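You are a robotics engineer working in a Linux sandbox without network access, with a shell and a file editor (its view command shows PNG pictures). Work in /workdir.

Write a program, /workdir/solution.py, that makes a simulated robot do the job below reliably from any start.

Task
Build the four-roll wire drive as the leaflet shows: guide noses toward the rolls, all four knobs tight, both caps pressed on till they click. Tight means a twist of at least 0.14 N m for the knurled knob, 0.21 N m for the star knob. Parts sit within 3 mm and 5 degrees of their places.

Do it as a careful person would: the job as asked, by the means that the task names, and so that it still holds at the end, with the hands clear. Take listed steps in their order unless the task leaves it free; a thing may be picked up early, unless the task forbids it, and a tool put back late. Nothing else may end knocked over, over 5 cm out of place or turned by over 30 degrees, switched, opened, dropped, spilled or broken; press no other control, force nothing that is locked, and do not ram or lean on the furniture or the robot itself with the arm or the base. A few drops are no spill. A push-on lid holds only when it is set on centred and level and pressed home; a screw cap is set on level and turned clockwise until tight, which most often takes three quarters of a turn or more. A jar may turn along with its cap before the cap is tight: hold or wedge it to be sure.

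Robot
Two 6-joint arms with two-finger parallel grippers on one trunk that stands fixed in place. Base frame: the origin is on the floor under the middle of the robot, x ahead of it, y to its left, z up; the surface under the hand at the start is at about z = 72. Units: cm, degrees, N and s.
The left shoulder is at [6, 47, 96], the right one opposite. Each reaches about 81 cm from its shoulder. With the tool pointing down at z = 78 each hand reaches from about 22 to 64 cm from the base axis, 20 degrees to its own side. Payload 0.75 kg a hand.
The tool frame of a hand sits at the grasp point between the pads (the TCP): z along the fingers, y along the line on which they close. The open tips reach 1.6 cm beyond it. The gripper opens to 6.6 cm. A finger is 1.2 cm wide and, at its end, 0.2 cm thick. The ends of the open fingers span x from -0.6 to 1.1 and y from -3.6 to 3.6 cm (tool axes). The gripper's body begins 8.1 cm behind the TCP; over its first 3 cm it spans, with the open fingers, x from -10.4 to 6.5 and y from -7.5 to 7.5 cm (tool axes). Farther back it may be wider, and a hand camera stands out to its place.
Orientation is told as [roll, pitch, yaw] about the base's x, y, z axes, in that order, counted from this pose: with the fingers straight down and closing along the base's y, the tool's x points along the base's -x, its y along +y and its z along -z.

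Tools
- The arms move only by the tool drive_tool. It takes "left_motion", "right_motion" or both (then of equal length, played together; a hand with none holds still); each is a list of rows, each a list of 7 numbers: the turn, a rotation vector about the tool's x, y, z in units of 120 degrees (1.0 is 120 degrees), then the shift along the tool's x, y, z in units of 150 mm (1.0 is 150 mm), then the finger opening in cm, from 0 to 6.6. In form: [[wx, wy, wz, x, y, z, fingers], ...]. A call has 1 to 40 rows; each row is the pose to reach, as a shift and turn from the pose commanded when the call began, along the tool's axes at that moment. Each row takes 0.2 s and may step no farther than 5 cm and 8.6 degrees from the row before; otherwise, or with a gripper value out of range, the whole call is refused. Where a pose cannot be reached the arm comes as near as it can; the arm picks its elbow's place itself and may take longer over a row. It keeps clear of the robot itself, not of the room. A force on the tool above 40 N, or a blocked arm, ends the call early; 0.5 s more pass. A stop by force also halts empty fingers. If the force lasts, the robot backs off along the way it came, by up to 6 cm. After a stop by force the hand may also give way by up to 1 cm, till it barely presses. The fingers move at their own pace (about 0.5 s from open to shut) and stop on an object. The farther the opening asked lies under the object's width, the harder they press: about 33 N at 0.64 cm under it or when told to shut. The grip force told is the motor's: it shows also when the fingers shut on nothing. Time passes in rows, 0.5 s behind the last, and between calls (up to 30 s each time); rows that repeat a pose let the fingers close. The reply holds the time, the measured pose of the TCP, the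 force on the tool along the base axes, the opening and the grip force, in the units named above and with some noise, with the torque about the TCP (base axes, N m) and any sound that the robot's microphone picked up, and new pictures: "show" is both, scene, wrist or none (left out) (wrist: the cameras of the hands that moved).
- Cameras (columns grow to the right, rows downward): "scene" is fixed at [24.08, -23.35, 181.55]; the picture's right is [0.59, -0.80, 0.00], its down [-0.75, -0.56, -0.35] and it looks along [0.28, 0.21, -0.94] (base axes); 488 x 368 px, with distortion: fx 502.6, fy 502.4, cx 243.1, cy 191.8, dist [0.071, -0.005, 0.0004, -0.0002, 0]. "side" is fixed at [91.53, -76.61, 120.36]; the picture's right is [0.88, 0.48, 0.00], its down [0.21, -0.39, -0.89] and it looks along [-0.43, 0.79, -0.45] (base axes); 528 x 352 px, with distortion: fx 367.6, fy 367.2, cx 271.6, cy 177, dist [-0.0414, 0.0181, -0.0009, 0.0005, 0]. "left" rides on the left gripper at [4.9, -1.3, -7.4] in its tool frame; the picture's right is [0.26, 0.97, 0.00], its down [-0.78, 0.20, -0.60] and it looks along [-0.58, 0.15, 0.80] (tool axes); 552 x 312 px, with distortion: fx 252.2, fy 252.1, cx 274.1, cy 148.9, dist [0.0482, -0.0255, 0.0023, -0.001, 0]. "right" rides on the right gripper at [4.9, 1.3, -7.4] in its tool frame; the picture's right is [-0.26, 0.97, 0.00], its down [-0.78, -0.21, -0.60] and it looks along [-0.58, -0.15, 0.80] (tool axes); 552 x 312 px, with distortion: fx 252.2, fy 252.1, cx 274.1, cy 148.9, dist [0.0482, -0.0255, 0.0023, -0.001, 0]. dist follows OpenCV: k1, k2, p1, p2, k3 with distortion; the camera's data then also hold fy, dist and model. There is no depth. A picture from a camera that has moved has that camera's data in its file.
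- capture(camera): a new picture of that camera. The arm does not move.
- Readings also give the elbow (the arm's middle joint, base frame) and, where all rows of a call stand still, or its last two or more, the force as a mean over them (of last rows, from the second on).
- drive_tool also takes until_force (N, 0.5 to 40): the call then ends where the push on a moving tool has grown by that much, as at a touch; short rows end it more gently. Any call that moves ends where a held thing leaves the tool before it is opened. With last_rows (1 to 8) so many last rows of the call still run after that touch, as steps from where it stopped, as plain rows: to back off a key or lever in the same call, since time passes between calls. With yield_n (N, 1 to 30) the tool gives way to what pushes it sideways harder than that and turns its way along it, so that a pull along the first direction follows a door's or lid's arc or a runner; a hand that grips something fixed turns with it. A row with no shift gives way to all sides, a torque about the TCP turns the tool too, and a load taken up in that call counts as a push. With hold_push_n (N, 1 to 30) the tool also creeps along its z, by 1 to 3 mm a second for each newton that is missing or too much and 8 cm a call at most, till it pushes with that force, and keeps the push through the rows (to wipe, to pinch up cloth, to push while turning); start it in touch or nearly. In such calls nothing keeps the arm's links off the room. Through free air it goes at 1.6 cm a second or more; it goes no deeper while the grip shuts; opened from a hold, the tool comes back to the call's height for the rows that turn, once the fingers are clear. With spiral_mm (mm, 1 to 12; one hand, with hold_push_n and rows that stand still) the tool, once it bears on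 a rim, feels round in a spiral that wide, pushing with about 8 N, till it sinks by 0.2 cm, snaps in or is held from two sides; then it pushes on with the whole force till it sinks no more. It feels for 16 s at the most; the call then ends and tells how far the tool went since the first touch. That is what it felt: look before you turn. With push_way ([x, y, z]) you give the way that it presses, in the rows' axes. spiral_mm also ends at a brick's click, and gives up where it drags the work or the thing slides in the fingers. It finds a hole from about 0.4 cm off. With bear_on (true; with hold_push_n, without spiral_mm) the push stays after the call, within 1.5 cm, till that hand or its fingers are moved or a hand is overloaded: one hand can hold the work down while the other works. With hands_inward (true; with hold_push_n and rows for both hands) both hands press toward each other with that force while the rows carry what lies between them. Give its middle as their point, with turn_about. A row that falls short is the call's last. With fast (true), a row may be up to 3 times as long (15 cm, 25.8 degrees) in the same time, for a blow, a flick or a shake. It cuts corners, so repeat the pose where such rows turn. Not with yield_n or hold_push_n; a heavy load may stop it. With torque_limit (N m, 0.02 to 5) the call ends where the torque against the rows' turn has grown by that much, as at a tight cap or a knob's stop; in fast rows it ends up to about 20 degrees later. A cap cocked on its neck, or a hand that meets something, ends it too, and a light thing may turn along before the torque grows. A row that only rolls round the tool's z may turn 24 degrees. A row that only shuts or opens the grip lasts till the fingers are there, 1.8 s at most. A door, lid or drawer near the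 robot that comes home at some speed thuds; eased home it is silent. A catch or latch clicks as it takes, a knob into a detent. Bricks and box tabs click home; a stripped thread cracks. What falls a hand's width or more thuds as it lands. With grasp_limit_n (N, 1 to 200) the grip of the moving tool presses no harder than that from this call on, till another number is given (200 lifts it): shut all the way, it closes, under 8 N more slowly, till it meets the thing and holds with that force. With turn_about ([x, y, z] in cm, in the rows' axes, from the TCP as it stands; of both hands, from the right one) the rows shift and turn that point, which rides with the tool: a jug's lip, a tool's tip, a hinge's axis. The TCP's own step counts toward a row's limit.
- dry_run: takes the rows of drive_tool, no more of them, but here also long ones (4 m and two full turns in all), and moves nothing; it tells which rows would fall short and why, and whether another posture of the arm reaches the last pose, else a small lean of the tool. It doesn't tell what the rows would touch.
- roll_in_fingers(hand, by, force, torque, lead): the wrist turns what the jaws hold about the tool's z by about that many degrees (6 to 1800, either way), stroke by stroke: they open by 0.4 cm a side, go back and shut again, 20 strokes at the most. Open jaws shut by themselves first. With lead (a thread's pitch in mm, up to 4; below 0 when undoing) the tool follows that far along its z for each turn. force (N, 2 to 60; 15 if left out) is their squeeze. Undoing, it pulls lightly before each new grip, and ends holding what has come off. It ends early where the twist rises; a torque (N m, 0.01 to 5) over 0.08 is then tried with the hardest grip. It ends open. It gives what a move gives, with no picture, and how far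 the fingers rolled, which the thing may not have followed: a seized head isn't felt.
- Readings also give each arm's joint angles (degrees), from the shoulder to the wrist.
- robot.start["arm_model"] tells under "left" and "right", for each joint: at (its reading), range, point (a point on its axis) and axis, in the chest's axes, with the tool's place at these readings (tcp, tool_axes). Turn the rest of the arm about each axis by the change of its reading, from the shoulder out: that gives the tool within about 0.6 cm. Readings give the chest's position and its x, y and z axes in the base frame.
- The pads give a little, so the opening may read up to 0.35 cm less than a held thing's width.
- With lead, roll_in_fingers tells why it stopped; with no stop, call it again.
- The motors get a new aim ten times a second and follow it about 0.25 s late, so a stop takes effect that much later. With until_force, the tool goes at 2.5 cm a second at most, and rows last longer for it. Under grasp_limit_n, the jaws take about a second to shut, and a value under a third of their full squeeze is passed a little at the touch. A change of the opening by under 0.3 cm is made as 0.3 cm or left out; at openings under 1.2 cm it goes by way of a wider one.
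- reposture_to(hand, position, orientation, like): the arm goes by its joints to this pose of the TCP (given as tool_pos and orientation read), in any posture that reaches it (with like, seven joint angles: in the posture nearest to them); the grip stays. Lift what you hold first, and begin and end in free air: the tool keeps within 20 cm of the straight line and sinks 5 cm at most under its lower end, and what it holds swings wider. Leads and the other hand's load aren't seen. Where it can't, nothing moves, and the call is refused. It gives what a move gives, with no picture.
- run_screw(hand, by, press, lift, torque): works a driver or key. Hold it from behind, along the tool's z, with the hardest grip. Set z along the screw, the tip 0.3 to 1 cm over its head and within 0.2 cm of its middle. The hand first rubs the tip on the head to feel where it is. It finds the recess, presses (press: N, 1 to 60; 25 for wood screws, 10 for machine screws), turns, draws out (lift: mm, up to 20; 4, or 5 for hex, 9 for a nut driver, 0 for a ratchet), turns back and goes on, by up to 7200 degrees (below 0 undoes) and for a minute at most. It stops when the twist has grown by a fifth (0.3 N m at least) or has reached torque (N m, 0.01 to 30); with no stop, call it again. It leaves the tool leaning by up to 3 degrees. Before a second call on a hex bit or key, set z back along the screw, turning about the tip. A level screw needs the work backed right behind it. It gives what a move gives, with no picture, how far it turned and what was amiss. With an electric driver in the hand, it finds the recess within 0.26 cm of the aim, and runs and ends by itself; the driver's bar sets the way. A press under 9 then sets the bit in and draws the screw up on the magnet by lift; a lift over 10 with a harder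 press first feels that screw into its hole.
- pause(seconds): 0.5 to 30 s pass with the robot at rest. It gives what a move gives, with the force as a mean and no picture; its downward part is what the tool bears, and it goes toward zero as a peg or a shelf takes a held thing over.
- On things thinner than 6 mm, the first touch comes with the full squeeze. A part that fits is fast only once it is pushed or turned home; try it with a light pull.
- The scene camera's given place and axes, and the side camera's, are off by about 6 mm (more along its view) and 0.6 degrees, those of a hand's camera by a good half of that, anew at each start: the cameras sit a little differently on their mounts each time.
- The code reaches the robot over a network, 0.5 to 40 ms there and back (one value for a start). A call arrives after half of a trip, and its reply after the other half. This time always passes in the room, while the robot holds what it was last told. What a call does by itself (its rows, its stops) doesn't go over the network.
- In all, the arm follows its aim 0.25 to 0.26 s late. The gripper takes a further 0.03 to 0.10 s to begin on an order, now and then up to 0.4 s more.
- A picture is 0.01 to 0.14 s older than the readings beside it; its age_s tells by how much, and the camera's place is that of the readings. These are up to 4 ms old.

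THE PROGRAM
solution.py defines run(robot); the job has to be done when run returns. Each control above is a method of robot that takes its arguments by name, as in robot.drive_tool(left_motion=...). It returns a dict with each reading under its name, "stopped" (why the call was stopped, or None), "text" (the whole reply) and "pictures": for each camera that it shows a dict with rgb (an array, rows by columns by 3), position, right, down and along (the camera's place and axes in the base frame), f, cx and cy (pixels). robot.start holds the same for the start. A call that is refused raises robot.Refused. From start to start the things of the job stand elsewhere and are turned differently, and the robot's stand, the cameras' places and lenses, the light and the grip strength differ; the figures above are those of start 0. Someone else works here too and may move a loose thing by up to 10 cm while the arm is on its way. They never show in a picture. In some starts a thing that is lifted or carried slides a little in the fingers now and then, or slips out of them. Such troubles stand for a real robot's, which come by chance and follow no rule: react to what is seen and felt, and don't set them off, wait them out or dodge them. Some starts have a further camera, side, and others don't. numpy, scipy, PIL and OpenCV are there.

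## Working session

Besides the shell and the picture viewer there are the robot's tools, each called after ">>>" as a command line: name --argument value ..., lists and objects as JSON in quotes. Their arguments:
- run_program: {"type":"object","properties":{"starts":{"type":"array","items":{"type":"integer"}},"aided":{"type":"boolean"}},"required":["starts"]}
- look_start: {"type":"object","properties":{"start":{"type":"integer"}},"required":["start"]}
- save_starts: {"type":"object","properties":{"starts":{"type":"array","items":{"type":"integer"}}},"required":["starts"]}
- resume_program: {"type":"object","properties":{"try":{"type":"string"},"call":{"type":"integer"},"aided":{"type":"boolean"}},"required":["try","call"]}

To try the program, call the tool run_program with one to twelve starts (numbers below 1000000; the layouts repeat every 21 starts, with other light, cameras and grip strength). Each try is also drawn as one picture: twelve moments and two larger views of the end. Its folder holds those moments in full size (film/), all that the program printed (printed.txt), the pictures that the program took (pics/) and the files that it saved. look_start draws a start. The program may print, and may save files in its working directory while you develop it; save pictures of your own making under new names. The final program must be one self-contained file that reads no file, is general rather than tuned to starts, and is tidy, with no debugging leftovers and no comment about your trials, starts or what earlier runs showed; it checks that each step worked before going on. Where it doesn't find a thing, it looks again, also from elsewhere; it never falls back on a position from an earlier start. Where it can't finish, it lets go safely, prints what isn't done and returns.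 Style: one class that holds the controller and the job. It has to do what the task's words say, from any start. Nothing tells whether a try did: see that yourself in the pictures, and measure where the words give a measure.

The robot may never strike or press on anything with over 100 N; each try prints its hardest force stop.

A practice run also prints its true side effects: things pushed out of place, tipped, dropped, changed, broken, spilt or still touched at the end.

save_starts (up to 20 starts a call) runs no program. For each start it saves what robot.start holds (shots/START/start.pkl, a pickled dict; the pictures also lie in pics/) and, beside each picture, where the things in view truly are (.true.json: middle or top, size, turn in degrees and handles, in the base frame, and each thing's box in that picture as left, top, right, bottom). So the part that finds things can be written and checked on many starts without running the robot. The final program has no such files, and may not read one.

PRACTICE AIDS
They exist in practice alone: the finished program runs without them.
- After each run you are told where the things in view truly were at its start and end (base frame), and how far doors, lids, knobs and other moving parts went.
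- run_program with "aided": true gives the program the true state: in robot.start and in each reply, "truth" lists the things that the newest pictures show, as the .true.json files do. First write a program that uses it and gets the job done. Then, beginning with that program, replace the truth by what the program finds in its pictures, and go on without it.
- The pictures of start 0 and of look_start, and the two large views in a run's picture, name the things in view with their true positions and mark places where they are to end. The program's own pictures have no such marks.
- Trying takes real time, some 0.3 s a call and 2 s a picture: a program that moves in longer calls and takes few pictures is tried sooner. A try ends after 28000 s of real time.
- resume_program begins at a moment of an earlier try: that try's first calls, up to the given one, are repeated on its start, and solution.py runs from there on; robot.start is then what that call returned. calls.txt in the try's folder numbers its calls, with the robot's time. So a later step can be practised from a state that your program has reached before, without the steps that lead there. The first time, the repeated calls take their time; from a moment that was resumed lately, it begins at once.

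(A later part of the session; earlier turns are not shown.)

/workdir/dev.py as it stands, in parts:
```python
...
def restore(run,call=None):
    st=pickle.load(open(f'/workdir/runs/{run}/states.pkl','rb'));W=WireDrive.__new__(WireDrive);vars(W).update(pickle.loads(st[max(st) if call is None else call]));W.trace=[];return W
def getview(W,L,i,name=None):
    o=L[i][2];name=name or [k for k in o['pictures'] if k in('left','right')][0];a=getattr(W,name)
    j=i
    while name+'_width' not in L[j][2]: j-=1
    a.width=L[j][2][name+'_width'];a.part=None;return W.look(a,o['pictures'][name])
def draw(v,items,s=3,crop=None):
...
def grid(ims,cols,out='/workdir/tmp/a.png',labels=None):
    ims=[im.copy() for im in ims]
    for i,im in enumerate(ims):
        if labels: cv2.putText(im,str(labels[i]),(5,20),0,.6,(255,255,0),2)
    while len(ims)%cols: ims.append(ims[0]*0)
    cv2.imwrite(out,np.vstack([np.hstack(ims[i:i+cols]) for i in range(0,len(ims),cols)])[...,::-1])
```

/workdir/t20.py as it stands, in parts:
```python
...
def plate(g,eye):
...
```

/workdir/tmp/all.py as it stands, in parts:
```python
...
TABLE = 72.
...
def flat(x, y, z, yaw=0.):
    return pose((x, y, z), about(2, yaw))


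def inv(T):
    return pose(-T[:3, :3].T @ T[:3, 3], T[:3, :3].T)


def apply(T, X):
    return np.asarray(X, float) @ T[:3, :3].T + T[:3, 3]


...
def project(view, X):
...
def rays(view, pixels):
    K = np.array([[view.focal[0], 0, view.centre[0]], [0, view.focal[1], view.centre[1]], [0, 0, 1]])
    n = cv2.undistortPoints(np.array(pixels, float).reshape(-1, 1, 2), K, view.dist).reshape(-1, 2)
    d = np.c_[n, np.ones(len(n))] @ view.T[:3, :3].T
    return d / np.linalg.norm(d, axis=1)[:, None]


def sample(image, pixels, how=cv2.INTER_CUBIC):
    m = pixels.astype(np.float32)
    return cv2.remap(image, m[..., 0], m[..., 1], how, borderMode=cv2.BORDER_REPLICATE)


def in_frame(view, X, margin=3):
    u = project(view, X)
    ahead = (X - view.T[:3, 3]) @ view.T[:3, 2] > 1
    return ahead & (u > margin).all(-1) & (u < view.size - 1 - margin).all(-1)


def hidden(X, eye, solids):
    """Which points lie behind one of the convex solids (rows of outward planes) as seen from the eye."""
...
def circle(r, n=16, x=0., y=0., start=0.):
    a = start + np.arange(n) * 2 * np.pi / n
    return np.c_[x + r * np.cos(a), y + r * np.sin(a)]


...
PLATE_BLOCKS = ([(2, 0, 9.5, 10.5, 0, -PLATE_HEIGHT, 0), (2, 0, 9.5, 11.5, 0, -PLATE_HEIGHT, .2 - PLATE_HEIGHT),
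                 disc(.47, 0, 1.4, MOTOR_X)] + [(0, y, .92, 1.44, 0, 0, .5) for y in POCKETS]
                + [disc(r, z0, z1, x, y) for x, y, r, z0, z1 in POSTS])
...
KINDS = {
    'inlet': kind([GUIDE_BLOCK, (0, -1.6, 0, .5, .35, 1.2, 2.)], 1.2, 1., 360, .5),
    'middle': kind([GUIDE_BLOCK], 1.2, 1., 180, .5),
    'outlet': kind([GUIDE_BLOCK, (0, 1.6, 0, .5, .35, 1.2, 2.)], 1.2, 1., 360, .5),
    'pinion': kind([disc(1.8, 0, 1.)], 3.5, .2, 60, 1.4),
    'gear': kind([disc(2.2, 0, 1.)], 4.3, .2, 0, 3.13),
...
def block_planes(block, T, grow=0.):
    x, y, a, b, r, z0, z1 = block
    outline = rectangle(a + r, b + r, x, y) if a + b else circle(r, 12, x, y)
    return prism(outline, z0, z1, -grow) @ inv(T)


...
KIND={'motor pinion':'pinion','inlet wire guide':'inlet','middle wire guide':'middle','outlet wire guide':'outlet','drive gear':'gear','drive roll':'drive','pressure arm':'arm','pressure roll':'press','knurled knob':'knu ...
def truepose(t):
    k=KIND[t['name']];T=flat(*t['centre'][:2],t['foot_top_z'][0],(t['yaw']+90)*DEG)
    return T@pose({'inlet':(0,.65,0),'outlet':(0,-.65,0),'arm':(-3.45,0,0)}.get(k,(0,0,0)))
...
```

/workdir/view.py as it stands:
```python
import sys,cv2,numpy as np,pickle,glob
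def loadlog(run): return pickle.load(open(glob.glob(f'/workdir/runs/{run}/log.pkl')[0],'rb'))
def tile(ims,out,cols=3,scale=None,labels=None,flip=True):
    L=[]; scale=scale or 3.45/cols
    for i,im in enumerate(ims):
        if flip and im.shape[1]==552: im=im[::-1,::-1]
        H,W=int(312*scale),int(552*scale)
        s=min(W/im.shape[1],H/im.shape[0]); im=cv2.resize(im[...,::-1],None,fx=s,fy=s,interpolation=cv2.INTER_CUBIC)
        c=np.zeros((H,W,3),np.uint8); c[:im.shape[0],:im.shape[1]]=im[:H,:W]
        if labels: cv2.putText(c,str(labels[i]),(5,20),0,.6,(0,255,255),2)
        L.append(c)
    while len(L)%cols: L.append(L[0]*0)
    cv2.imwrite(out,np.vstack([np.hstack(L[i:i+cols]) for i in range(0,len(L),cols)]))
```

>>> run_program --starts '[3,14,18,19,27,30,33]' --aided true

```text
start 3: the program ran to its end; ended at 84 s after 24 calls; force stops 0; side effects: none; picture: runs/019_start3/film.png
truly, at the start (base frame, cm): motor pinion middle [33.6, 13.1, 72.5], turned -66.0 degrees; inlet wire guide middle [49.9, 37.9, 73.3], turned -117.0 degrees; middle wire guide middle [42.7, 24.8, 73.3], turned -73.0 degrees; outlet wire guide middle [72.9, 36.4, 73.3], turned -86.0 degrees; drive gear middle [51.5, 19.4, 72.5], turned -76.0 degrees; drive roll middle [37.4, 23.6, 72.6], turned -124.0 degrees; pressure arm middle [49.4, -10.5, 73.5], turned -99.0 degrees; pressure roll middle [38.6, -8.6, 72.6], turned -89.0 degrees; drive gear middle [59.7, 20.1, 72.5], turned -68.0 degrees; drive roll middle [51.6, 29.0, 72.6], turned -82.0 degrees; pressure arm middle [60.6, -11.2, 73.5], turned -81.0 degrees; pressure roll middle [55.2, -19.1, 72.6], turned -105.0 degrees; knurled knob middle [65.1, 33.2, 72.7], turned -121.0 degrees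; star knob middle [64.2, -18.9, 73.0], turned -79.0 degrees; axle cap middle [62.8, -24.4, 72.7], turned -103.0 degrees; knurled knob middle [46.4, 45.1, 72.7], turned -95.0 degrees
truly, at the end (base frame, cm): motor pinion middle [33.6, 13.1, 72.5], turned -66.0 degrees; inlet wire guide middle [49.9, 37.9, 73.3], turned -117.0 degrees; middle wire guide middle [42.7, 24.8, 73.3], turned -73.0 degrees; outlet wire guide middle [72.9, 36.4, 73.3], turned -86.0 degrees; drive gear middle [51.5, 19.4, 72.5], turned -76.0 degrees; drive roll middle [37.4, 23.6, 72.6], turned -124.0 degrees; pressure arm middle [49.4, -10.5, 73.5], turned -99.0 degrees; pressure roll middle [38.6, -8.6, 72.6], turned -89.0 degrees; drive gear middle [59.7, 20.1, 72.5], turned -68.0 degrees; drive roll middle [51.6, 29.0, 72.6], turned -82.0 degrees; pressure arm middle [60.6, -11.2, 73.5], turned -81.0 degrees; pressure roll middle [55.2, -19.1, 72.6], turned -105.0 degrees; knurled knob middle [65.1, 33.2, 72.7], turned -121.0 degrees; star knob middle [64.2, -18.9, 73.0], turned -79.0 degrees; axle cap middle [62.8, -24.4, 72.7], turned -103.0 degrees; knurled knob middle [46.4, 45.1, 72.7], turned -95.0 degrees
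   [4] plate left 0.92 207
   [5] plate left 0.86 249
   [6] plate left 0.9 218
   [7] plate left 0.86 243
   [8] plate left 0.89 232
   [9] plate left 0.95 184
   [9] fingers 0.9857142857142858 [ 0.03  0.01  0.07 -0.22 -0.15  0.28]
True
16.177039895120394 [52.35 19.88 92.90]
14.226696018976462 [36.69 12.94 93.09]
18.588946245039445 [38.61 32.00 93.09]
21.642550482518523 [51.71 36.99 92.90]
   [15] plate right 0.95 199
   [16] plate right 0.88 249
   [17] plate right 0.83 210
   [18] plate right 0.89 235
   [19] plate right 0.87 236
   [20] plate right 0.94 187
   [20] fingers 0.9857142857142858 [ 0.06 -0.16 -0.01  0.22 -0.23  0.57]
True
16.776611148112828 [ 52.68 -19.76  92.50]
14.9637189704276 [ 36.93 -12.89  92.62]
19.440962914936215 [ 38.85 -32.00  92.62]
22.331497288546352 [ 52.06 -36.96  92.50]
== mark 24 end t 83.9

start 14: the program ran to its end; ended at 82 s after 24 calls; force stops 0; side effects: none; picture: runs/019_start14/film.png
truly, at the start (base frame, cm): motor pinion middle [39.1, 2.4, 72.5], turned -117.0 degrees; inlet wire guide middle [64.1, 29.2, 73.3], turned -101.0 degrees; middle wire guide middle [57.6, 29.5, 73.3], turned -109.0 degrees; outlet wire guide middle [73.4, 29.3, 73.3], turned -82.0 degrees; drive gear middle [47.3, 12.1, 72.5], turned -113.0 degrees; drive roll middle [45.2, 23.4, 72.6], turned -87.0 degrees; pressure arm middle [40.9, -13.2, 73.5], turned -115.0 degrees; pressure roll middle [44.5, -31.0, 72.6], turned -76.0 degrees; drive gear middle [63.7, 14.7, 72.5], turned -75.0 degrees; drive roll middle [55.9, 20.0, 72.6], turned -87.0 degrees; pressure arm middle [64.2, -17.3, 73.5], turned -90.0 degrees; pressure roll middle [53.5, -29.4, 72.6], turned -111.0 degrees; knurled knob middle [54.9, 12.1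, 72.7], turned -86.0 degrees; star knob middle [71.5, -28.0, 73.0], turned -88.0 degrees; axle cap middle [45.3, -22.4, 72.7], turned -82.0 degrees; knurled knob middle [60.1, 25.2, 72.7], turned -82.0 degrees
truly, at the end (base frame, cm): motor pinion middle [39.1, 2.4, 72.5], turned -117.0 degrees; inlet wire guide middle [64.1, 29.2, 73.3], turned -101.0 degrees; middle wire guide middle [57.6, 29.5, 73.3], turned -109.0 degrees; outlet wire guide middle [73.4, 29.3, 73.3], turned -82.0 degrees; drive gear middle [47.3, 12.1, 72.5], turned -113.0 degrees; drive roll middle [45.2, 23.4, 72.6], turned -87.0 degrees; pressure arm middle [40.9, -13.2, 73.5], turned -115.0 degrees; pressure roll middle [44.5, -31.0, 72.6], turned -76.0 degrees; drive gear middle [63.7, 14.7, 72.5], turned -75.0 degrees; drive roll middle [55.9, 20.0, 72.6], turned -87.0 degrees; pressure arm middle [64.2, -17.3, 73.5], turned -90.0 degrees; pressure roll middle [53.5, -29.4, 72.6], turned -111.0 degrees; knurled knob middle [54.9, 12.1, 72.7], turned -86.0 degrees; star knob middle [71.5, -28.0, 73.0], turned -88.0 degrees; axle cap middle [45.3, -22.4, 72.7], turned -82.0 degrees; knurled knob middle [60.1, 25.2, 72.7], turned -82.0 degrees
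   [4] plate left 0.87 201
   [5] plate left 0.87 248
   [6] plate left 0.89 210
   [7] plate left 0.85 228
   [8] plate left 0.89 236
   [9] plate left 0.93 192
   [9] fingers 0.9857142857142858 [ 0.04  0.05  0.10 -0.26 -0.29 -0.44]
True
16.580529128555057 [52.80 19.71 92.55]
15.362394459625946 [37.06 12.87 92.64]
19.85046383589014 [38.98 32.00 92.64]
22.665098519137572 [52.18 36.95 92.55]
   [15] plate right 0.95 202
   [16] plate right 0.83 241
   [17] plate right 0.8 206
   [18] plate right 0.92 232
   [19] plate right 0.85 226
   [20] plate right 0.9 178
   [20] fingers 0.9857142857142858 [ 0.09 -0.02 -0.01  0.02 -0.02 -0.04]
True
16.898917109323158 [ 52.51 -19.82  92.05]
15.188192052749308 [ 36.66 -12.94  92.23]
19.613371179532628 [ 38.57 -32.00  92.23]
22.435307626554483 [ 51.88 -36.97  92.05]
== mark 24 end t 81.6

start 18: the program ran to its end; ended at 82 s after 24 calls; force stops 0; side effects: none; picture: runs/019_start18/film.png
truly, at the start (base frame, cm): motor pinion middle [34.8, 2.4, 72.5], turned -94.0 degrees; inlet wire guide middle [37.6, 19.4, 73.3], turned -85.0 degrees; middle wire guide middle [51.4, 22.5, 73.3], turned -78.0 degrees; outlet wire guide middle [55.8, 22.3, 73.3], turned -124.0 degrees; drive gear middle [53.3, 14.9, 72.5], turned -82.0 degrees; drive roll middle [40.7, 11.4, 72.6], turned -108.0 degrees; pressure arm middle [36.7, -13.5, 73.5], turned -110.0 degrees; pressure roll middle [48.5, -28.7, 72.6], turned -92.0 degrees; drive gear middle [60.7, 13.4, 72.5], turned -89.0 degrees; drive roll middle [47.1, 9.2, 72.6], turned -96.0 degrees; pressure arm middle [62.1, -20.4, 73.5], turned -91.0 degrees; pressure roll middle [55.4, -29.0, 72.6], turned -82.0 degrees; knurled knob middle [61.6, 25.3,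 72.7], turned -87.0 degrees; star knob middle [71.1, -19.3, 73.0], turned -117.0 degrees; axle cap middle [44.7, -35.2, 72.7], turned -119.0 degrees; knurled knob middle [57.3, 32.2, 72.7], turned -73.0 degrees
truly, at the end (base frame, cm): motor pinion middle [34.8, 2.4, 72.5], turned -94.0 degrees; inlet wire guide middle [37.6, 19.4, 73.3], turned -85.0 degrees; middle wire guide middle [51.4, 22.5, 73.3], turned -78.0 degrees; outlet wire guide middle [55.8, 22.3, 73.3], turned -124.0 degrees; drive gear middle [53.3, 14.9, 72.5], turned -82.0 degrees; drive roll middle [40.7, 11.4, 72.6], turned -108.0 degrees; pressure arm middle [36.7, -13.5, 73.5], turned -110.0 degrees; pressure roll middle [48.5, -28.7, 72.6], turned -92.0 degrees; drive gear middle [60.7, 13.4, 72.5], turned -89.0 degrees; drive roll middle [47.1, 9.2, 72.6], turned -96.0 degrees; pressure arm middle [62.1, -20.4, 73.5], turned -91.0 degrees; pressure roll middle [55.4, -29.0, 72.6], turned -82.0 degrees; knurled knob middle [61.6, 25.3, 72.7], turned -87.0 degrees; star knob middle [71.1, -19.3, 73.0], turned -117.0 degrees; axle cap middle [44.7, -35.2, 72.7], turned -119.0 degrees; knurled knob middle [57.3, 32.2, 72.7], turned -73.0 degrees
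   [4] plate left 0.9 193
   [5] plate left 0.89 252
   [6] plate left 0.86 209
   [7] plate left 0.88 237
   [8] plate left 0.89 233
   [9] plate left 0.92 180
   [9] fingers 0.9857142857142858 [ 0.00 -0.01 -0.07 -0.16 -0.31 -0.01]
True
16.70933621322116 [52.77 19.72 92.43]
15.216199172996419 [37.01 12.88 92.53]
19.69650697595251 [38.93 32.00 92.53]
22.513646055618537 [52.15 36.95 92.43]
   [15] plate right 0.92 190
   [16] plate right 0.82 241
   [17] plate right 0.83 207
   [18] plate right 0.86 233
   [19] plate right 0.83 230
   [20] plate right 0.94 184
   [20] fingers 0.9857142857142858 [-0.04 -0.09  0.01  0.16 -0.12  0.31]
True
17.790626310464095 [ 52.59 -19.79  92.42]
16.458392141656013 [ 36.82 -12.91  92.57]
20.845525541636725 [ 38.74 -32.00  92.57]
23.757035242434924 [ 51.97 -36.97  92.42]
== mark 24 end t 82.0

start 19: the program ran to its end; ended at 82 s after 24 calls; force stops 0; side effects: none; picture: runs/019_start19/film.png
truly, at the start (base frame, cm): motor pinion middle [42.2, 9.0, 72.5], turned -81.0 degrees; inlet wire guide middle [44.1, 19.9, 73.3], turned -107.0 degrees; middle wire guide middle [59.1, 32.2, 73.3], turned -112.0 degrees; outlet wire guide middle [68.5, 17.8, 73.3], turned -73.0 degrees; drive gear middle [50.9, 14.1, 72.5], turned -104.0 degrees; drive roll middle [35.3, 7.9, 72.6], turned -125.0 degrees; pressure arm middle [44.6, -19.0, 73.5], turned -81.0 degrees; pressure roll middle [40.1, -26.0, 72.6], turned -64.0 degrees; drive gear middle [62.1, 12.3, 72.5], turned -85.0 degrees; drive roll middle [56.7, 21.7, 72.6], turned -88.0 degrees; pressure arm middle [59.2, -20.4, 73.5], turned -82.0 degrees; pressure roll middle [48.8, -27.6, 72.6], turned -99.0 degrees; knurled knob middle [63.9, 18.2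, 72.7], turned -72.0 degrees; star knob middle [54.9, -26.6, 73.0], turned -90.0 degrees; axle cap middle [47.3, -36.7, 72.7], turned -108.0 degrees; knurled knob middle [62.3, 25.3, 72.7], turned -97.0 degrees
truly, at the end (base frame, cm): motor pinion middle [42.2, 9.0, 72.5], turned -81.0 degrees; inlet wire guide middle [44.1, 19.9, 73.3], turned -107.0 degrees; middle wire guide middle [59.1, 32.2, 73.3], turned -112.0 degrees; outlet wire guide middle [68.5, 17.8, 73.3], turned -73.0 degrees; drive gear middle [50.9, 14.1, 72.5], turned -104.0 degrees; drive roll middle [35.3, 7.9, 72.6], turned -125.0 degrees; pressure arm middle [44.6, -19.0, 73.5], turned -81.0 degrees; pressure roll middle [40.1, -26.0, 72.6], turned -64.0 degrees; drive gear middle [62.1, 12.3, 72.5], turned -85.0 degrees; drive roll middle [56.7, 21.7, 72.6], turned -88.0 degrees; pressure arm middle [59.2, -20.4, 73.5], turned -82.0 degrees; pressure roll middle [48.8, -27.6, 72.6], turned -99.0 degrees; knurled knob middle [63.9, 18.2, 72.7], turned -72.0 degrees; star knob middle [54.9, -26.6, 73.0], turned -90.0 degrees; axle cap middle [47.3, -36.7, 72.7], turned -108.0 degrees; knurled knob middle [62.3, 25.3, 72.7], turned -97.0 degrees
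   [4] plate left 0.94 206
   [5] plate left 0.85 252
   [6] plate left 0.87 210
   [7] plate left 0.89 243
   [8] plate left 0.91 235
   [9] plate left 0.94 183
   [9] fingers 0.9857142857142858 [ 0.06  0.13  0.04 -0.27 -0.04  0.11]
True
15.952926527243882 [52.30 19.89 92.95]
13.976898884102688 [36.66 12.94 93.16]
18.354192075450037 [38.57 32.00 93.16]
21.422643364351124 [51.66 36.99 92.95]
   [15] plate right 0.94 198
   [16] plate right 0.81 248
   [17] plate right 0.82 208
   [18] plate right 0.92 218
   [19] plate right 0.88 211
   [20] plate right 0.93 212
   [20] fingers 0.9857142857142858 [-0.02 -0.03 -0.03  0.20 -0.34 -0.05]
True
17.043717536611133 [ 53.26 -19.55  91.96]
17.200984889520896 [ 37.39 -12.81  91.94]
21.70332462392932 [ 39.32 -32.00  91.94]
24.32245892535049 [ 52.67 -36.90  91.96]
== mark 24 end t 82.4

start 27: the program ran to its end; ended at 86 s after 25 calls; force stops 0; side effects: none; picture: runs/019_start27/film.png
truly, at the start (base frame, cm): motor pinion middle [40.6, 14.3, 72.5], turned -81.0 degrees; inlet wire guide middle [61.1, 31.4, 73.3], turned -97.0 degrees; middle wire guide middle [48.7, 30.3, 73.3], turned -87.0 degrees; outlet wire guide middle [68.1, 30.9, 73.3], turned -78.0 degrees; drive gear middle [55.5, 15.7, 72.5], turned -89.0 degrees; drive roll middle [48.2, 16.1, 72.6], turned -108.0 degrees; pressure arm middle [37.2, -9.7, 73.5], turned -59.0 degrees; pressure roll middle [39.2, -18.9, 72.6], turned -102.0 degrees; drive gear middle [52.9, 9.1, 72.5], turned -105.0 degrees; drive roll middle [56.6, 22.4, 72.6], turned -73.0 degrees; pressure arm middle [53.4, -24.3, 73.5], turned -106.0 degrees; pressure roll middle [43.5, -26.7, 72.6], turned -119.0 degrees; knurled knob middle [62.1, 24.7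, 72.7], turned -99.0 degrees; star knob middle [65.5, -29.6, 73.0], turned -72.0 degrees; axle cap middle [40.1, -34.5, 72.7], turned -119.0 degrees; knurled knob middle [57.0, 37.0, 72.7], turned -58.0 degrees
truly, at the end (base frame, cm): motor pinion middle [40.6, 14.3, 72.5], turned -81.0 degrees; inlet wire guide middle [61.1, 31.4, 73.3], turned -97.0 degrees; middle wire guide middle [48.7, 30.3, 73.3], turned -87.0 degrees; outlet wire guide middle [68.1, 30.9, 73.3], turned -78.0 degrees; drive gear middle [55.5, 15.7, 72.5], turned -89.0 degrees; drive roll middle [48.2, 16.1, 72.6], turned -108.0 degrees; pressure arm middle [37.2, -9.7, 73.5], turned -59.0 degrees; pressure roll middle [39.2, -18.9, 72.6], turned -102.0 degrees; drive gear middle [52.9, 9.1, 72.5], turned -105.0 degrees; drive roll middle [56.6, 22.4, 72.6], turned -73.0 degrees; pressure arm middle [53.4, -24.3, 73.5], turned -106.0 degrees; pressure roll middle [43.5, -26.7, 72.6], turned -119.0 degrees; knurled knob middle [62.1, 24.7, 72.7], turned -99.0 degrees; star knob middle [65.5, -29.6, 73.0], turned -72.0 degrees; axle cap middle [40.1, -34.5, 72.7], turned -119.0 degrees; knurled knob middle [57.0, 37.0, 72.7], turned -58.0 degrees
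   [4] plate left 0.61 236
   [5] plate left 0.84 253
   [6] plate left 0.85 208
   [7] plate left 0.88 234
   [8] plate left 0.88 221
   [9] plate left 0.91 196
   [10] plate left 0.86 237
   [10] fingers 0.9857142857142858 [-0.01 -0.01 -0.04 -0.25 -0.02 -0.26]
True
15.341687125945214 [52.81 19.71 92.36]
13.695728866829931 [37.03 12.88 92.45]
18.158872961011248 [38.95 32.00 92.45]
20.942632848577283 [52.19 36.95 92.36]
   [16] plate right 0.84 193
   [17] plate right 0.84 248
   [18] plate right 0.75 226
   [19] plate right 0.86 222
   [20] plate right 0.82 231
   [21] plate right 0.84 181
   [21] fingers 0.9857142857142858 [ 0.04 -0.08 -0.07  0.07 -0.06 -0.22]
True
16.21281144975459 [ 52.27 -19.90  92.49]
14.235623365271948 [ 36.51 -12.97  92.72]
18.75037833930468 [ 38.43 -32.00  92.72]
21.784871910343867 [ 51.63 -36.99  92.49]
== mark 25 end t 85.7

start 30: the program ran to its end; ended at 83 s after 24 calls; force stops 0; side effects: none; picture: runs/019_start30/film.png
truly, at the start (base frame, cm): motor pinion middle [42.8, 8.3, 72.5], turned -58.0 degrees; inlet wire guide middle [48.5, 27.8, 73.3], turned -100.0 degrees; middle wire guide middle [58.8, 30.3, 73.3], turned -102.0 degrees; outlet wire guide middle [49.5, 33.1, 73.3], turned -55.0 degrees; drive gear middle [53.1, 12.0, 72.5], turned -89.0 degrees; drive roll middle [45.1, 18.7, 72.6], turned -69.0 degrees; pressure arm middle [45.2, -22.6, 73.5], turned -83.0 degrees; pressure roll middle [43.2, -14.7, 72.6], turned -103.0 degrees; drive gear middle [61.9, 13.6, 72.5], turned -123.0 degrees; drive roll middle [51.9, 20.7, 72.6], turned -104.0 degrees; pressure arm middle [59.0, -19.6, 73.5], turned -97.0 degrees; pressure roll middle [51.1, -29.4, 72.6], turned -79.0 degrees;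 knurled knob middle [57.4, 22.6, 72.7], turned -71.0 degrees; star knob middle [66.4, -29.0, 73.0], turned -68.0 degrees; axle cap middle [44.8, -38.0, 72.7], turned -62.0 degrees; knurled knob middle [62.8, 27.1, 72.7], turned -73.0 degrees
truly, at the end (base frame, cm): motor pinion middle [42.8, 8.3, 72.5], turned -58.0 degrees; inlet wire guide middle [48.5, 27.8, 73.3], turned -100.0 degrees; middle wire guide middle [58.8, 30.3, 73.3], turned -102.0 degrees; outlet wire guide middle [49.5, 33.1, 73.3], turned -55.0 degrees; drive gear middle [53.1, 12.0, 72.5], turned -89.0 degrees; drive roll middle [45.1, 18.7, 72.6], turned -69.0 degrees; pressure arm middle [45.2, -22.6, 73.5], turned -83.0 degrees; pressure roll middle [43.2, -14.7, 72.6], turned -103.0 degrees; drive gear middle [61.9, 13.6, 72.5], turned -123.0 degrees; drive roll middle [51.9, 20.7, 72.6], turned -104.0 degrees; pressure arm middle [59.0, -19.6, 73.5], turned -97.0 degrees; pressure roll middle [51.1, -29.4, 72.6], turned -79.0 degrees; knurled knob middle [57.4, 22.6, 72.7], turned -71.0 degrees; star knob middle [66.4, -29.0, 73.0], turned -68.0 degrees; axle cap middle [44.8, -38.0, 72.7], turned -62.0 degrees; knurled knob middle [62.8, 27.1, 72.7], turned -73.0 degrees
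   [4] plate left 0.92 202
   [5] plate left 0.87 249
   [6] plate left 0.89 213
   [7] plate left 0.85 238
   [8] plate left 0.92 231
   [9] plate left 0.96 183
   [9] fingers 0.9857142857142858 [ 0.14  0.23  0.23 -0.21  0.17 -0.16]
True
17.058596025422297 [52.05 19.98 92.57]
14.928161728278909 [36.31 13.00 92.85]
19.209037758190156 [38.22 32.00 92.85]
22.3594878223929 [51.39 37.02 92.57]
   [15] plate right 0.95 202
   [16] plate right 0.83 247
   [17] plate right 0.83 209
   [18] plate right 0.91 219
   [19] plate right 0.85 224
   [20] plate right 0.97 189
   [20] fingers 0.9857142857142858 [-0.03 -0.01  0.03  0.17 -0.19  0.37]
True
17.37447948272107 [ 53.03 -19.63  91.81]
16.33427825090522 [ 37.12 -12.86  91.86]
20.804387115180873 [ 39.05 -32.00  91.86]
23.4589673847088 [ 52.43 -36.92  91.81]
== mark 24 end t 82.7

start 33: the program ran to its end; ended at 82 s after 24 calls; force stops 0; side effects: none; picture: runs/019_start33/film.png
truly, at the start (base frame, cm): motor pinion middle [43.7, 4.9, 72.5], turned -63.0 degrees; inlet wire guide middle [62.0, 21.7, 73.3], turned -76.0 degrees; middle wire guide middle [52.3, 32.0, 73.3], turned -99.0 degrees; outlet wire guide middle [68.3, 22.5, 73.3], turned -59.0 degrees; drive gear middle [51.1, 11.3, 72.5], turned -95.0 degrees; drive roll middle [37.4, 15.1, 72.6], turned -113.0 degrees; pressure arm middle [62.5, -17.2, 73.5], turned -89.0 degrees; pressure roll middle [48.6, -29.0, 72.6], turned -66.0 degrees; drive gear middle [64.0, 14.7, 72.5], turned -64.0 degrees; drive roll middle [48.3, 18.9, 72.6], turned -96.0 degrees; pressure arm middle [58.8, -23.1, 73.5], turned -98.0 degrees; pressure roll middle [56.0, -29.5, 72.6], turned -86.0 degrees; knurled knob middle [54.9, 16.9, 72.7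], turned -101.0 degrees; star knob middle [64.6, -28.4, 73.0], turned -89.0 degrees; axle cap middle [50.1, -22.5, 72.7], turned -108.0 degrees; knurled knob middle [63.6, 36.5, 72.7], turned -74.0 degrees
truly, at the end (base frame, cm): motor pinion middle [43.7, 4.9, 72.5], turned -63.0 degrees; inlet wire guide middle [62.0, 21.7, 73.3], turned -76.0 degrees; middle wire guide middle [52.3, 32.0, 73.3], turned -99.0 degrees; outlet wire guide middle [68.3, 22.5, 73.3], turned -59.0 degrees; drive gear middle [51.1, 11.3, 72.5], turned -95.0 degrees; drive roll middle [37.4, 15.1, 72.6], turned -113.0 degrees; pressure arm middle [62.5, -17.2, 73.5], turned -89.0 degrees; pressure roll middle [48.6, -29.0, 72.6], turned -66.0 degrees; drive gear middle [64.0, 14.7, 72.5], turned -64.0 degrees; drive roll middle [48.3, 18.9, 72.6], turned -96.0 degrees; pressure arm middle [58.8, -23.1, 73.5], turned -98.0 degrees; pressure roll middle [56.0, -29.5, 72.6], turned -86.0 degrees; knurled knob middle [54.9, 16.9, 72.7], turned -101.0 degrees; star knob middle [64.6, -28.4, 73.0], turned -89.0 degrees; axle cap middle [50.1, -22.5, 72.7], turned -108.0 degrees; knurled knob middle [63.6, 36.5, 72.7], turned -74.0 degrees
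   [4] plate left 0.91 197
   [5] plate left 0.86 248
   [6] plate left 0.88 209
   [7] plate left 0.83 234
   [8] plate left 0.91 221
   [9] plate left 0.95 186
   [9] fingers 0.9857142857142858 [ 0.10  0.12  0.10 -0.30 -0.17  0.08]
True
17.392642844694436 [52.51 19.82 92.33]
15.676021643631934 [36.71 12.93 92.50]
20.067653271064316 [38.63 32.00 92.50]
22.99607350181391 [51.88 36.97 92.33]
   [15] plate right 0.93 200
   [16] plate right 0.86 247
   [17] plate right 0.85 215
   [18] plate right 0.92 222
   [19] plate right 0.86 229
   [20] plate right 0.94 174
   [20] fingers 0.9857142857142858 [-0.04  0.03 -0.02  0.23 -0.51 -0.05]
True
16.48598837202621 [ 52.98 -19.65  91.97]
15.679168209907878 [ 37.11 -12.86  92.02]
20.245107147732142 [ 39.03 -32.00  92.02]
22.897883118999893 [ 52.38 -36.93  91.97]
== mark 24 end t 82.1
```

```bash
cd /workdir && cat > t43.py <<'E'
from dev import *
ims=[];lab=[]
for run in ('019_start27','019_start14'):
    L=loadlog(run);W=restore(run)
    for i,l in enumerate(L):
        if l[3] and l[3]['note']=='survey' and l[2].get('pictures'):
            if run[-2:]=='27' or len(ims)<12: ims.append(draw(getview(W,L,i),[],.9));lab.append(f'{run[-2:]} {i}')
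grid(ims,4,labels=lab)
E
python t43.py
```

```text
(no output)
```

View /workdir/tmp/a.png

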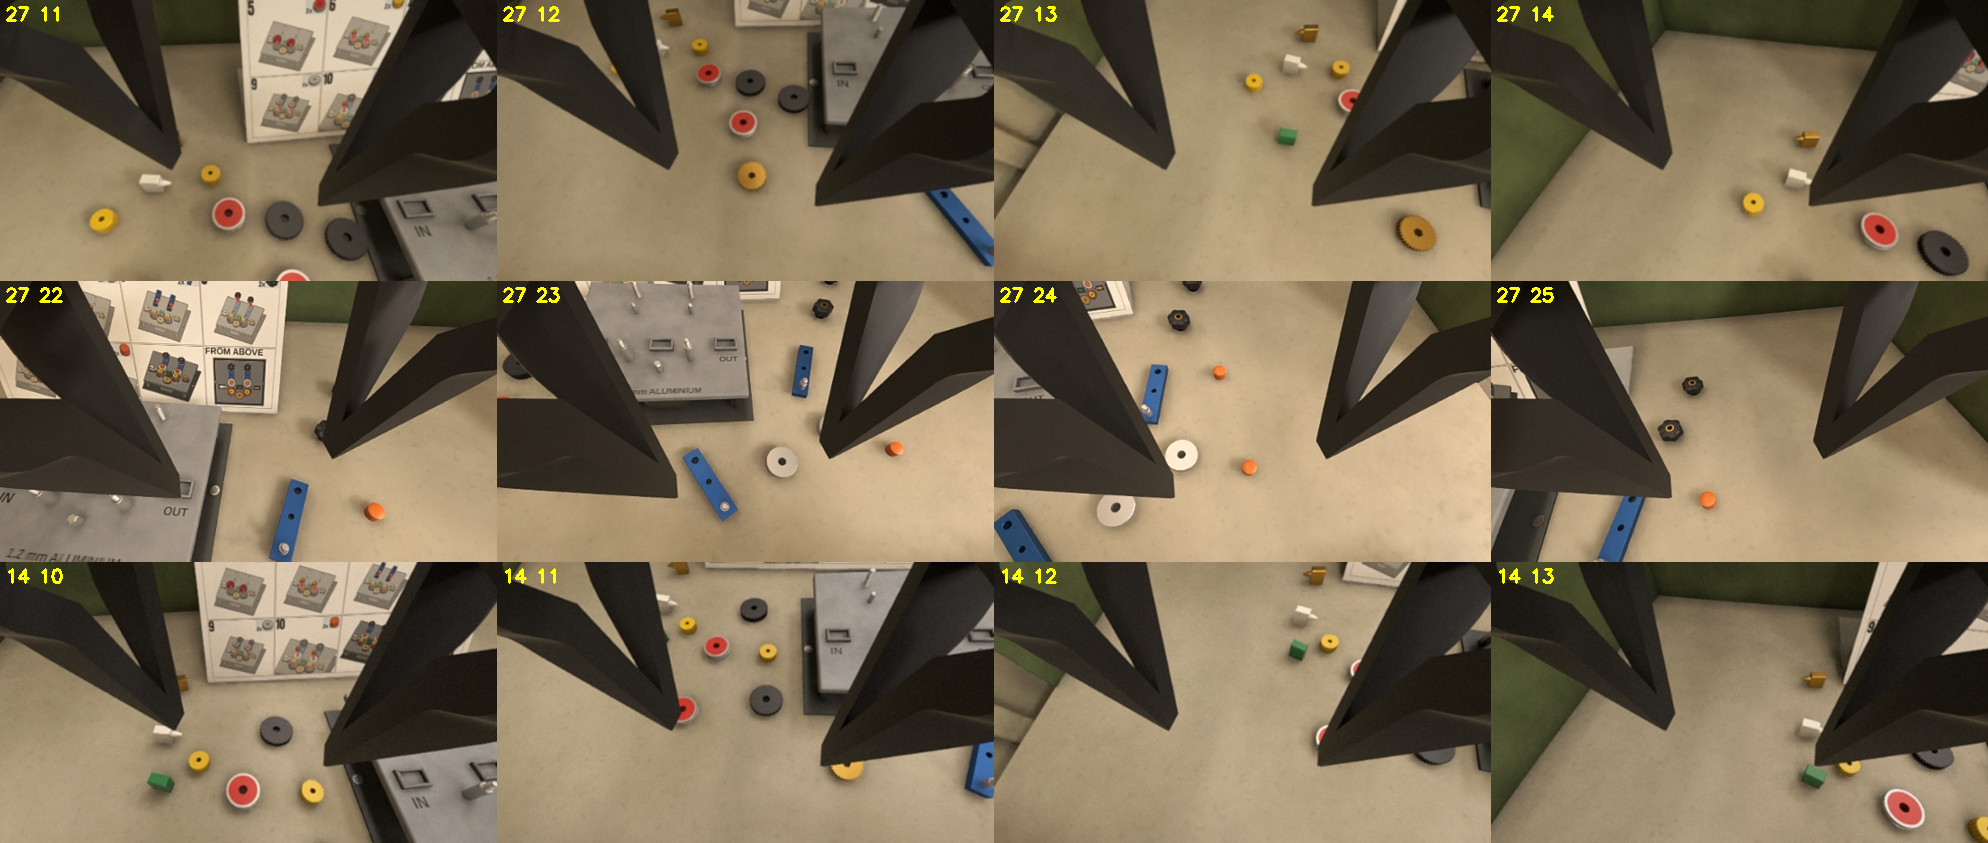

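```bash
cd /workdir && cat > t44.py <<'E'
from dev import *
import types
def truths(L,W):
    T0=W.plate@inv(flat(54,5.5 if W.plate[1,3]>0 else -4.5,77.42));return [(KIND[t['name']],T0@truepose(t)) for t in L[0][2]['truth'] if t['name'] in KIND]
def tones(view,plate):
    """Colours relative to the table around them: redness, blueness, brightness (logarithms)."""
    image=np.log(cv2.GaussianBlur(view.rgb,(0,0),.8)+6)
    tone=np.dstack([image[...,0]-image[...,1],image[...,2]-image[...,1],image.mean(2)])
    pixels=np.stack(np.meshgrid(*[np.arange(0,n,4) for n in view.size]),-1)
    way=rays(view,pixels);eye=view.T[:3,3];X=eye+way*((TABLE-eye[2])/np.minimum(way[:,2],-.01))[:,None]
    small=tone[::4,::4]
    bare=((X[:,0]>26)&(X[:,0]<68)&(np.abs(X[:,1])<48)&~hidden(X,eye,view.blockers+[block_planes(b,plate,.5) for b in PLATE_BLOCKS[:2]])).reshape(small.shape[:2])
    if bare.sum()<200: return None
    table=np.median(small[bare],0)
    for sigma,slack in ((12,(.06,.1,.5)),(5,(.03,.05,.15))):
        w=np.float32(bare&(np.abs(small-table)<slack).all(2))[...,None]
        table=(cv2.GaussianBlur(small*w,(0,0),sigma)+.01*table)/(cv2.GaussianBlur(w,(0,0),sigma)[...,None]+.01)
    return tone-cv2.resize(np.float32(table),tuple(map(int,view.size)))
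if __name__=='__main__':
  S={};ims=[]
  for d in sorted(glob.glob('runs/019_*')):
    run=d[5:];L=loadlog(run);W=restore(run);W.parts=[];P=truths(L,W)
    for i,l in enumerate(L):
        if i and l[0]=='drive_tool' and l[2].get('pictures'):
            v=getview(W,L,i);t=tones(v,W.plate)
            if t is None: continue
            if l[3]['note']=='survey' and run[-2:]=='27': ims.append(np.ascontiguousarray(np.clip(128+t[::-1,::-1]*(400,400,150),0,255).astype(np.uint8)))
            for k,T in P:
                r={'pinion':1.1,'gear':1.3,'drive':1.1,'press':1.2,'knurl':.75,'cap':.4,'star':1.1,'arm':.7}.get(k,.25);h={'arm':1}.get(k,KINDS[k].height)
                X=apply(T,np.c_[circle(r,8,*( (1.8,0) if k=='arm' else (0,0))),np.full(8,h)]);
                if in_frame(v,X).all() and not hidden(X,v.T[:3,3],v.blockers+[block_planes(b,W.plate,.5) for b in PLATE_BLOCKS[:2]]).any():
                    S.setdefault(k,[]).append(np.median(sample(t,project(v,X)[None])[0],0))
  for k,s in S.items(): print(k.ljust(7),len(s),np.median(s,0),np.percentile(s,3,0),np.percentile(s,97,0))
  grid(ims,4)
E
python t44.py
```

```text
drive   41 [ 1.02 -0.01 -0.49] [ 0.68 -0.08 -0.58] [ 1.17  0.09 -0.18]
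knurl   86 [ 0.11 -1.02 -0.12] [-0.00 -1.38 -0.23] [ 0.14 -0.63  0.04]
cap     29 [ 0.44 -0.38 -0.20] [ 0.24 -0.48 -0.30] [ 0.51 -0.14 -0.09]
inlet   25 [-0.04  0.10  0.43] [-0.12  0.08  0.34] [-0.03  0.16  0.48]
outlet  40 [ 0.17 -0.58 -0.75] [-0.08 -0.79 -1.13] [ 0.23 -0.04  0.18]
arm     68 [-0.60  0.60 -0.30] [-0.63  0.50 -0.91] [-0.41  0.63 -0.12]
gear    74 [-0.04  0.14 -0.72] [-0.05  0.13 -0.94] [-0.03  0.16 -0.47]
star    47 [-0.01  0.07 -0.72] [-0.04 -0.01 -1.06] [ 0.01  0.12 -0.53]
press   54 [-0.05  0.11  0.29] [-0.10  0.07  0.07] [-0.01  0.15  0.38]
middle  22 [-0.59 -0.28 -0.47] [-0.80 -0.34 -0.55] [-0.45 -0.15 -0.22]
pinion  17 [ 0.24 -0.75 -0.58] [-0.13 -0.82 -0.83] [ 0.25 -0.15  0.28]
```

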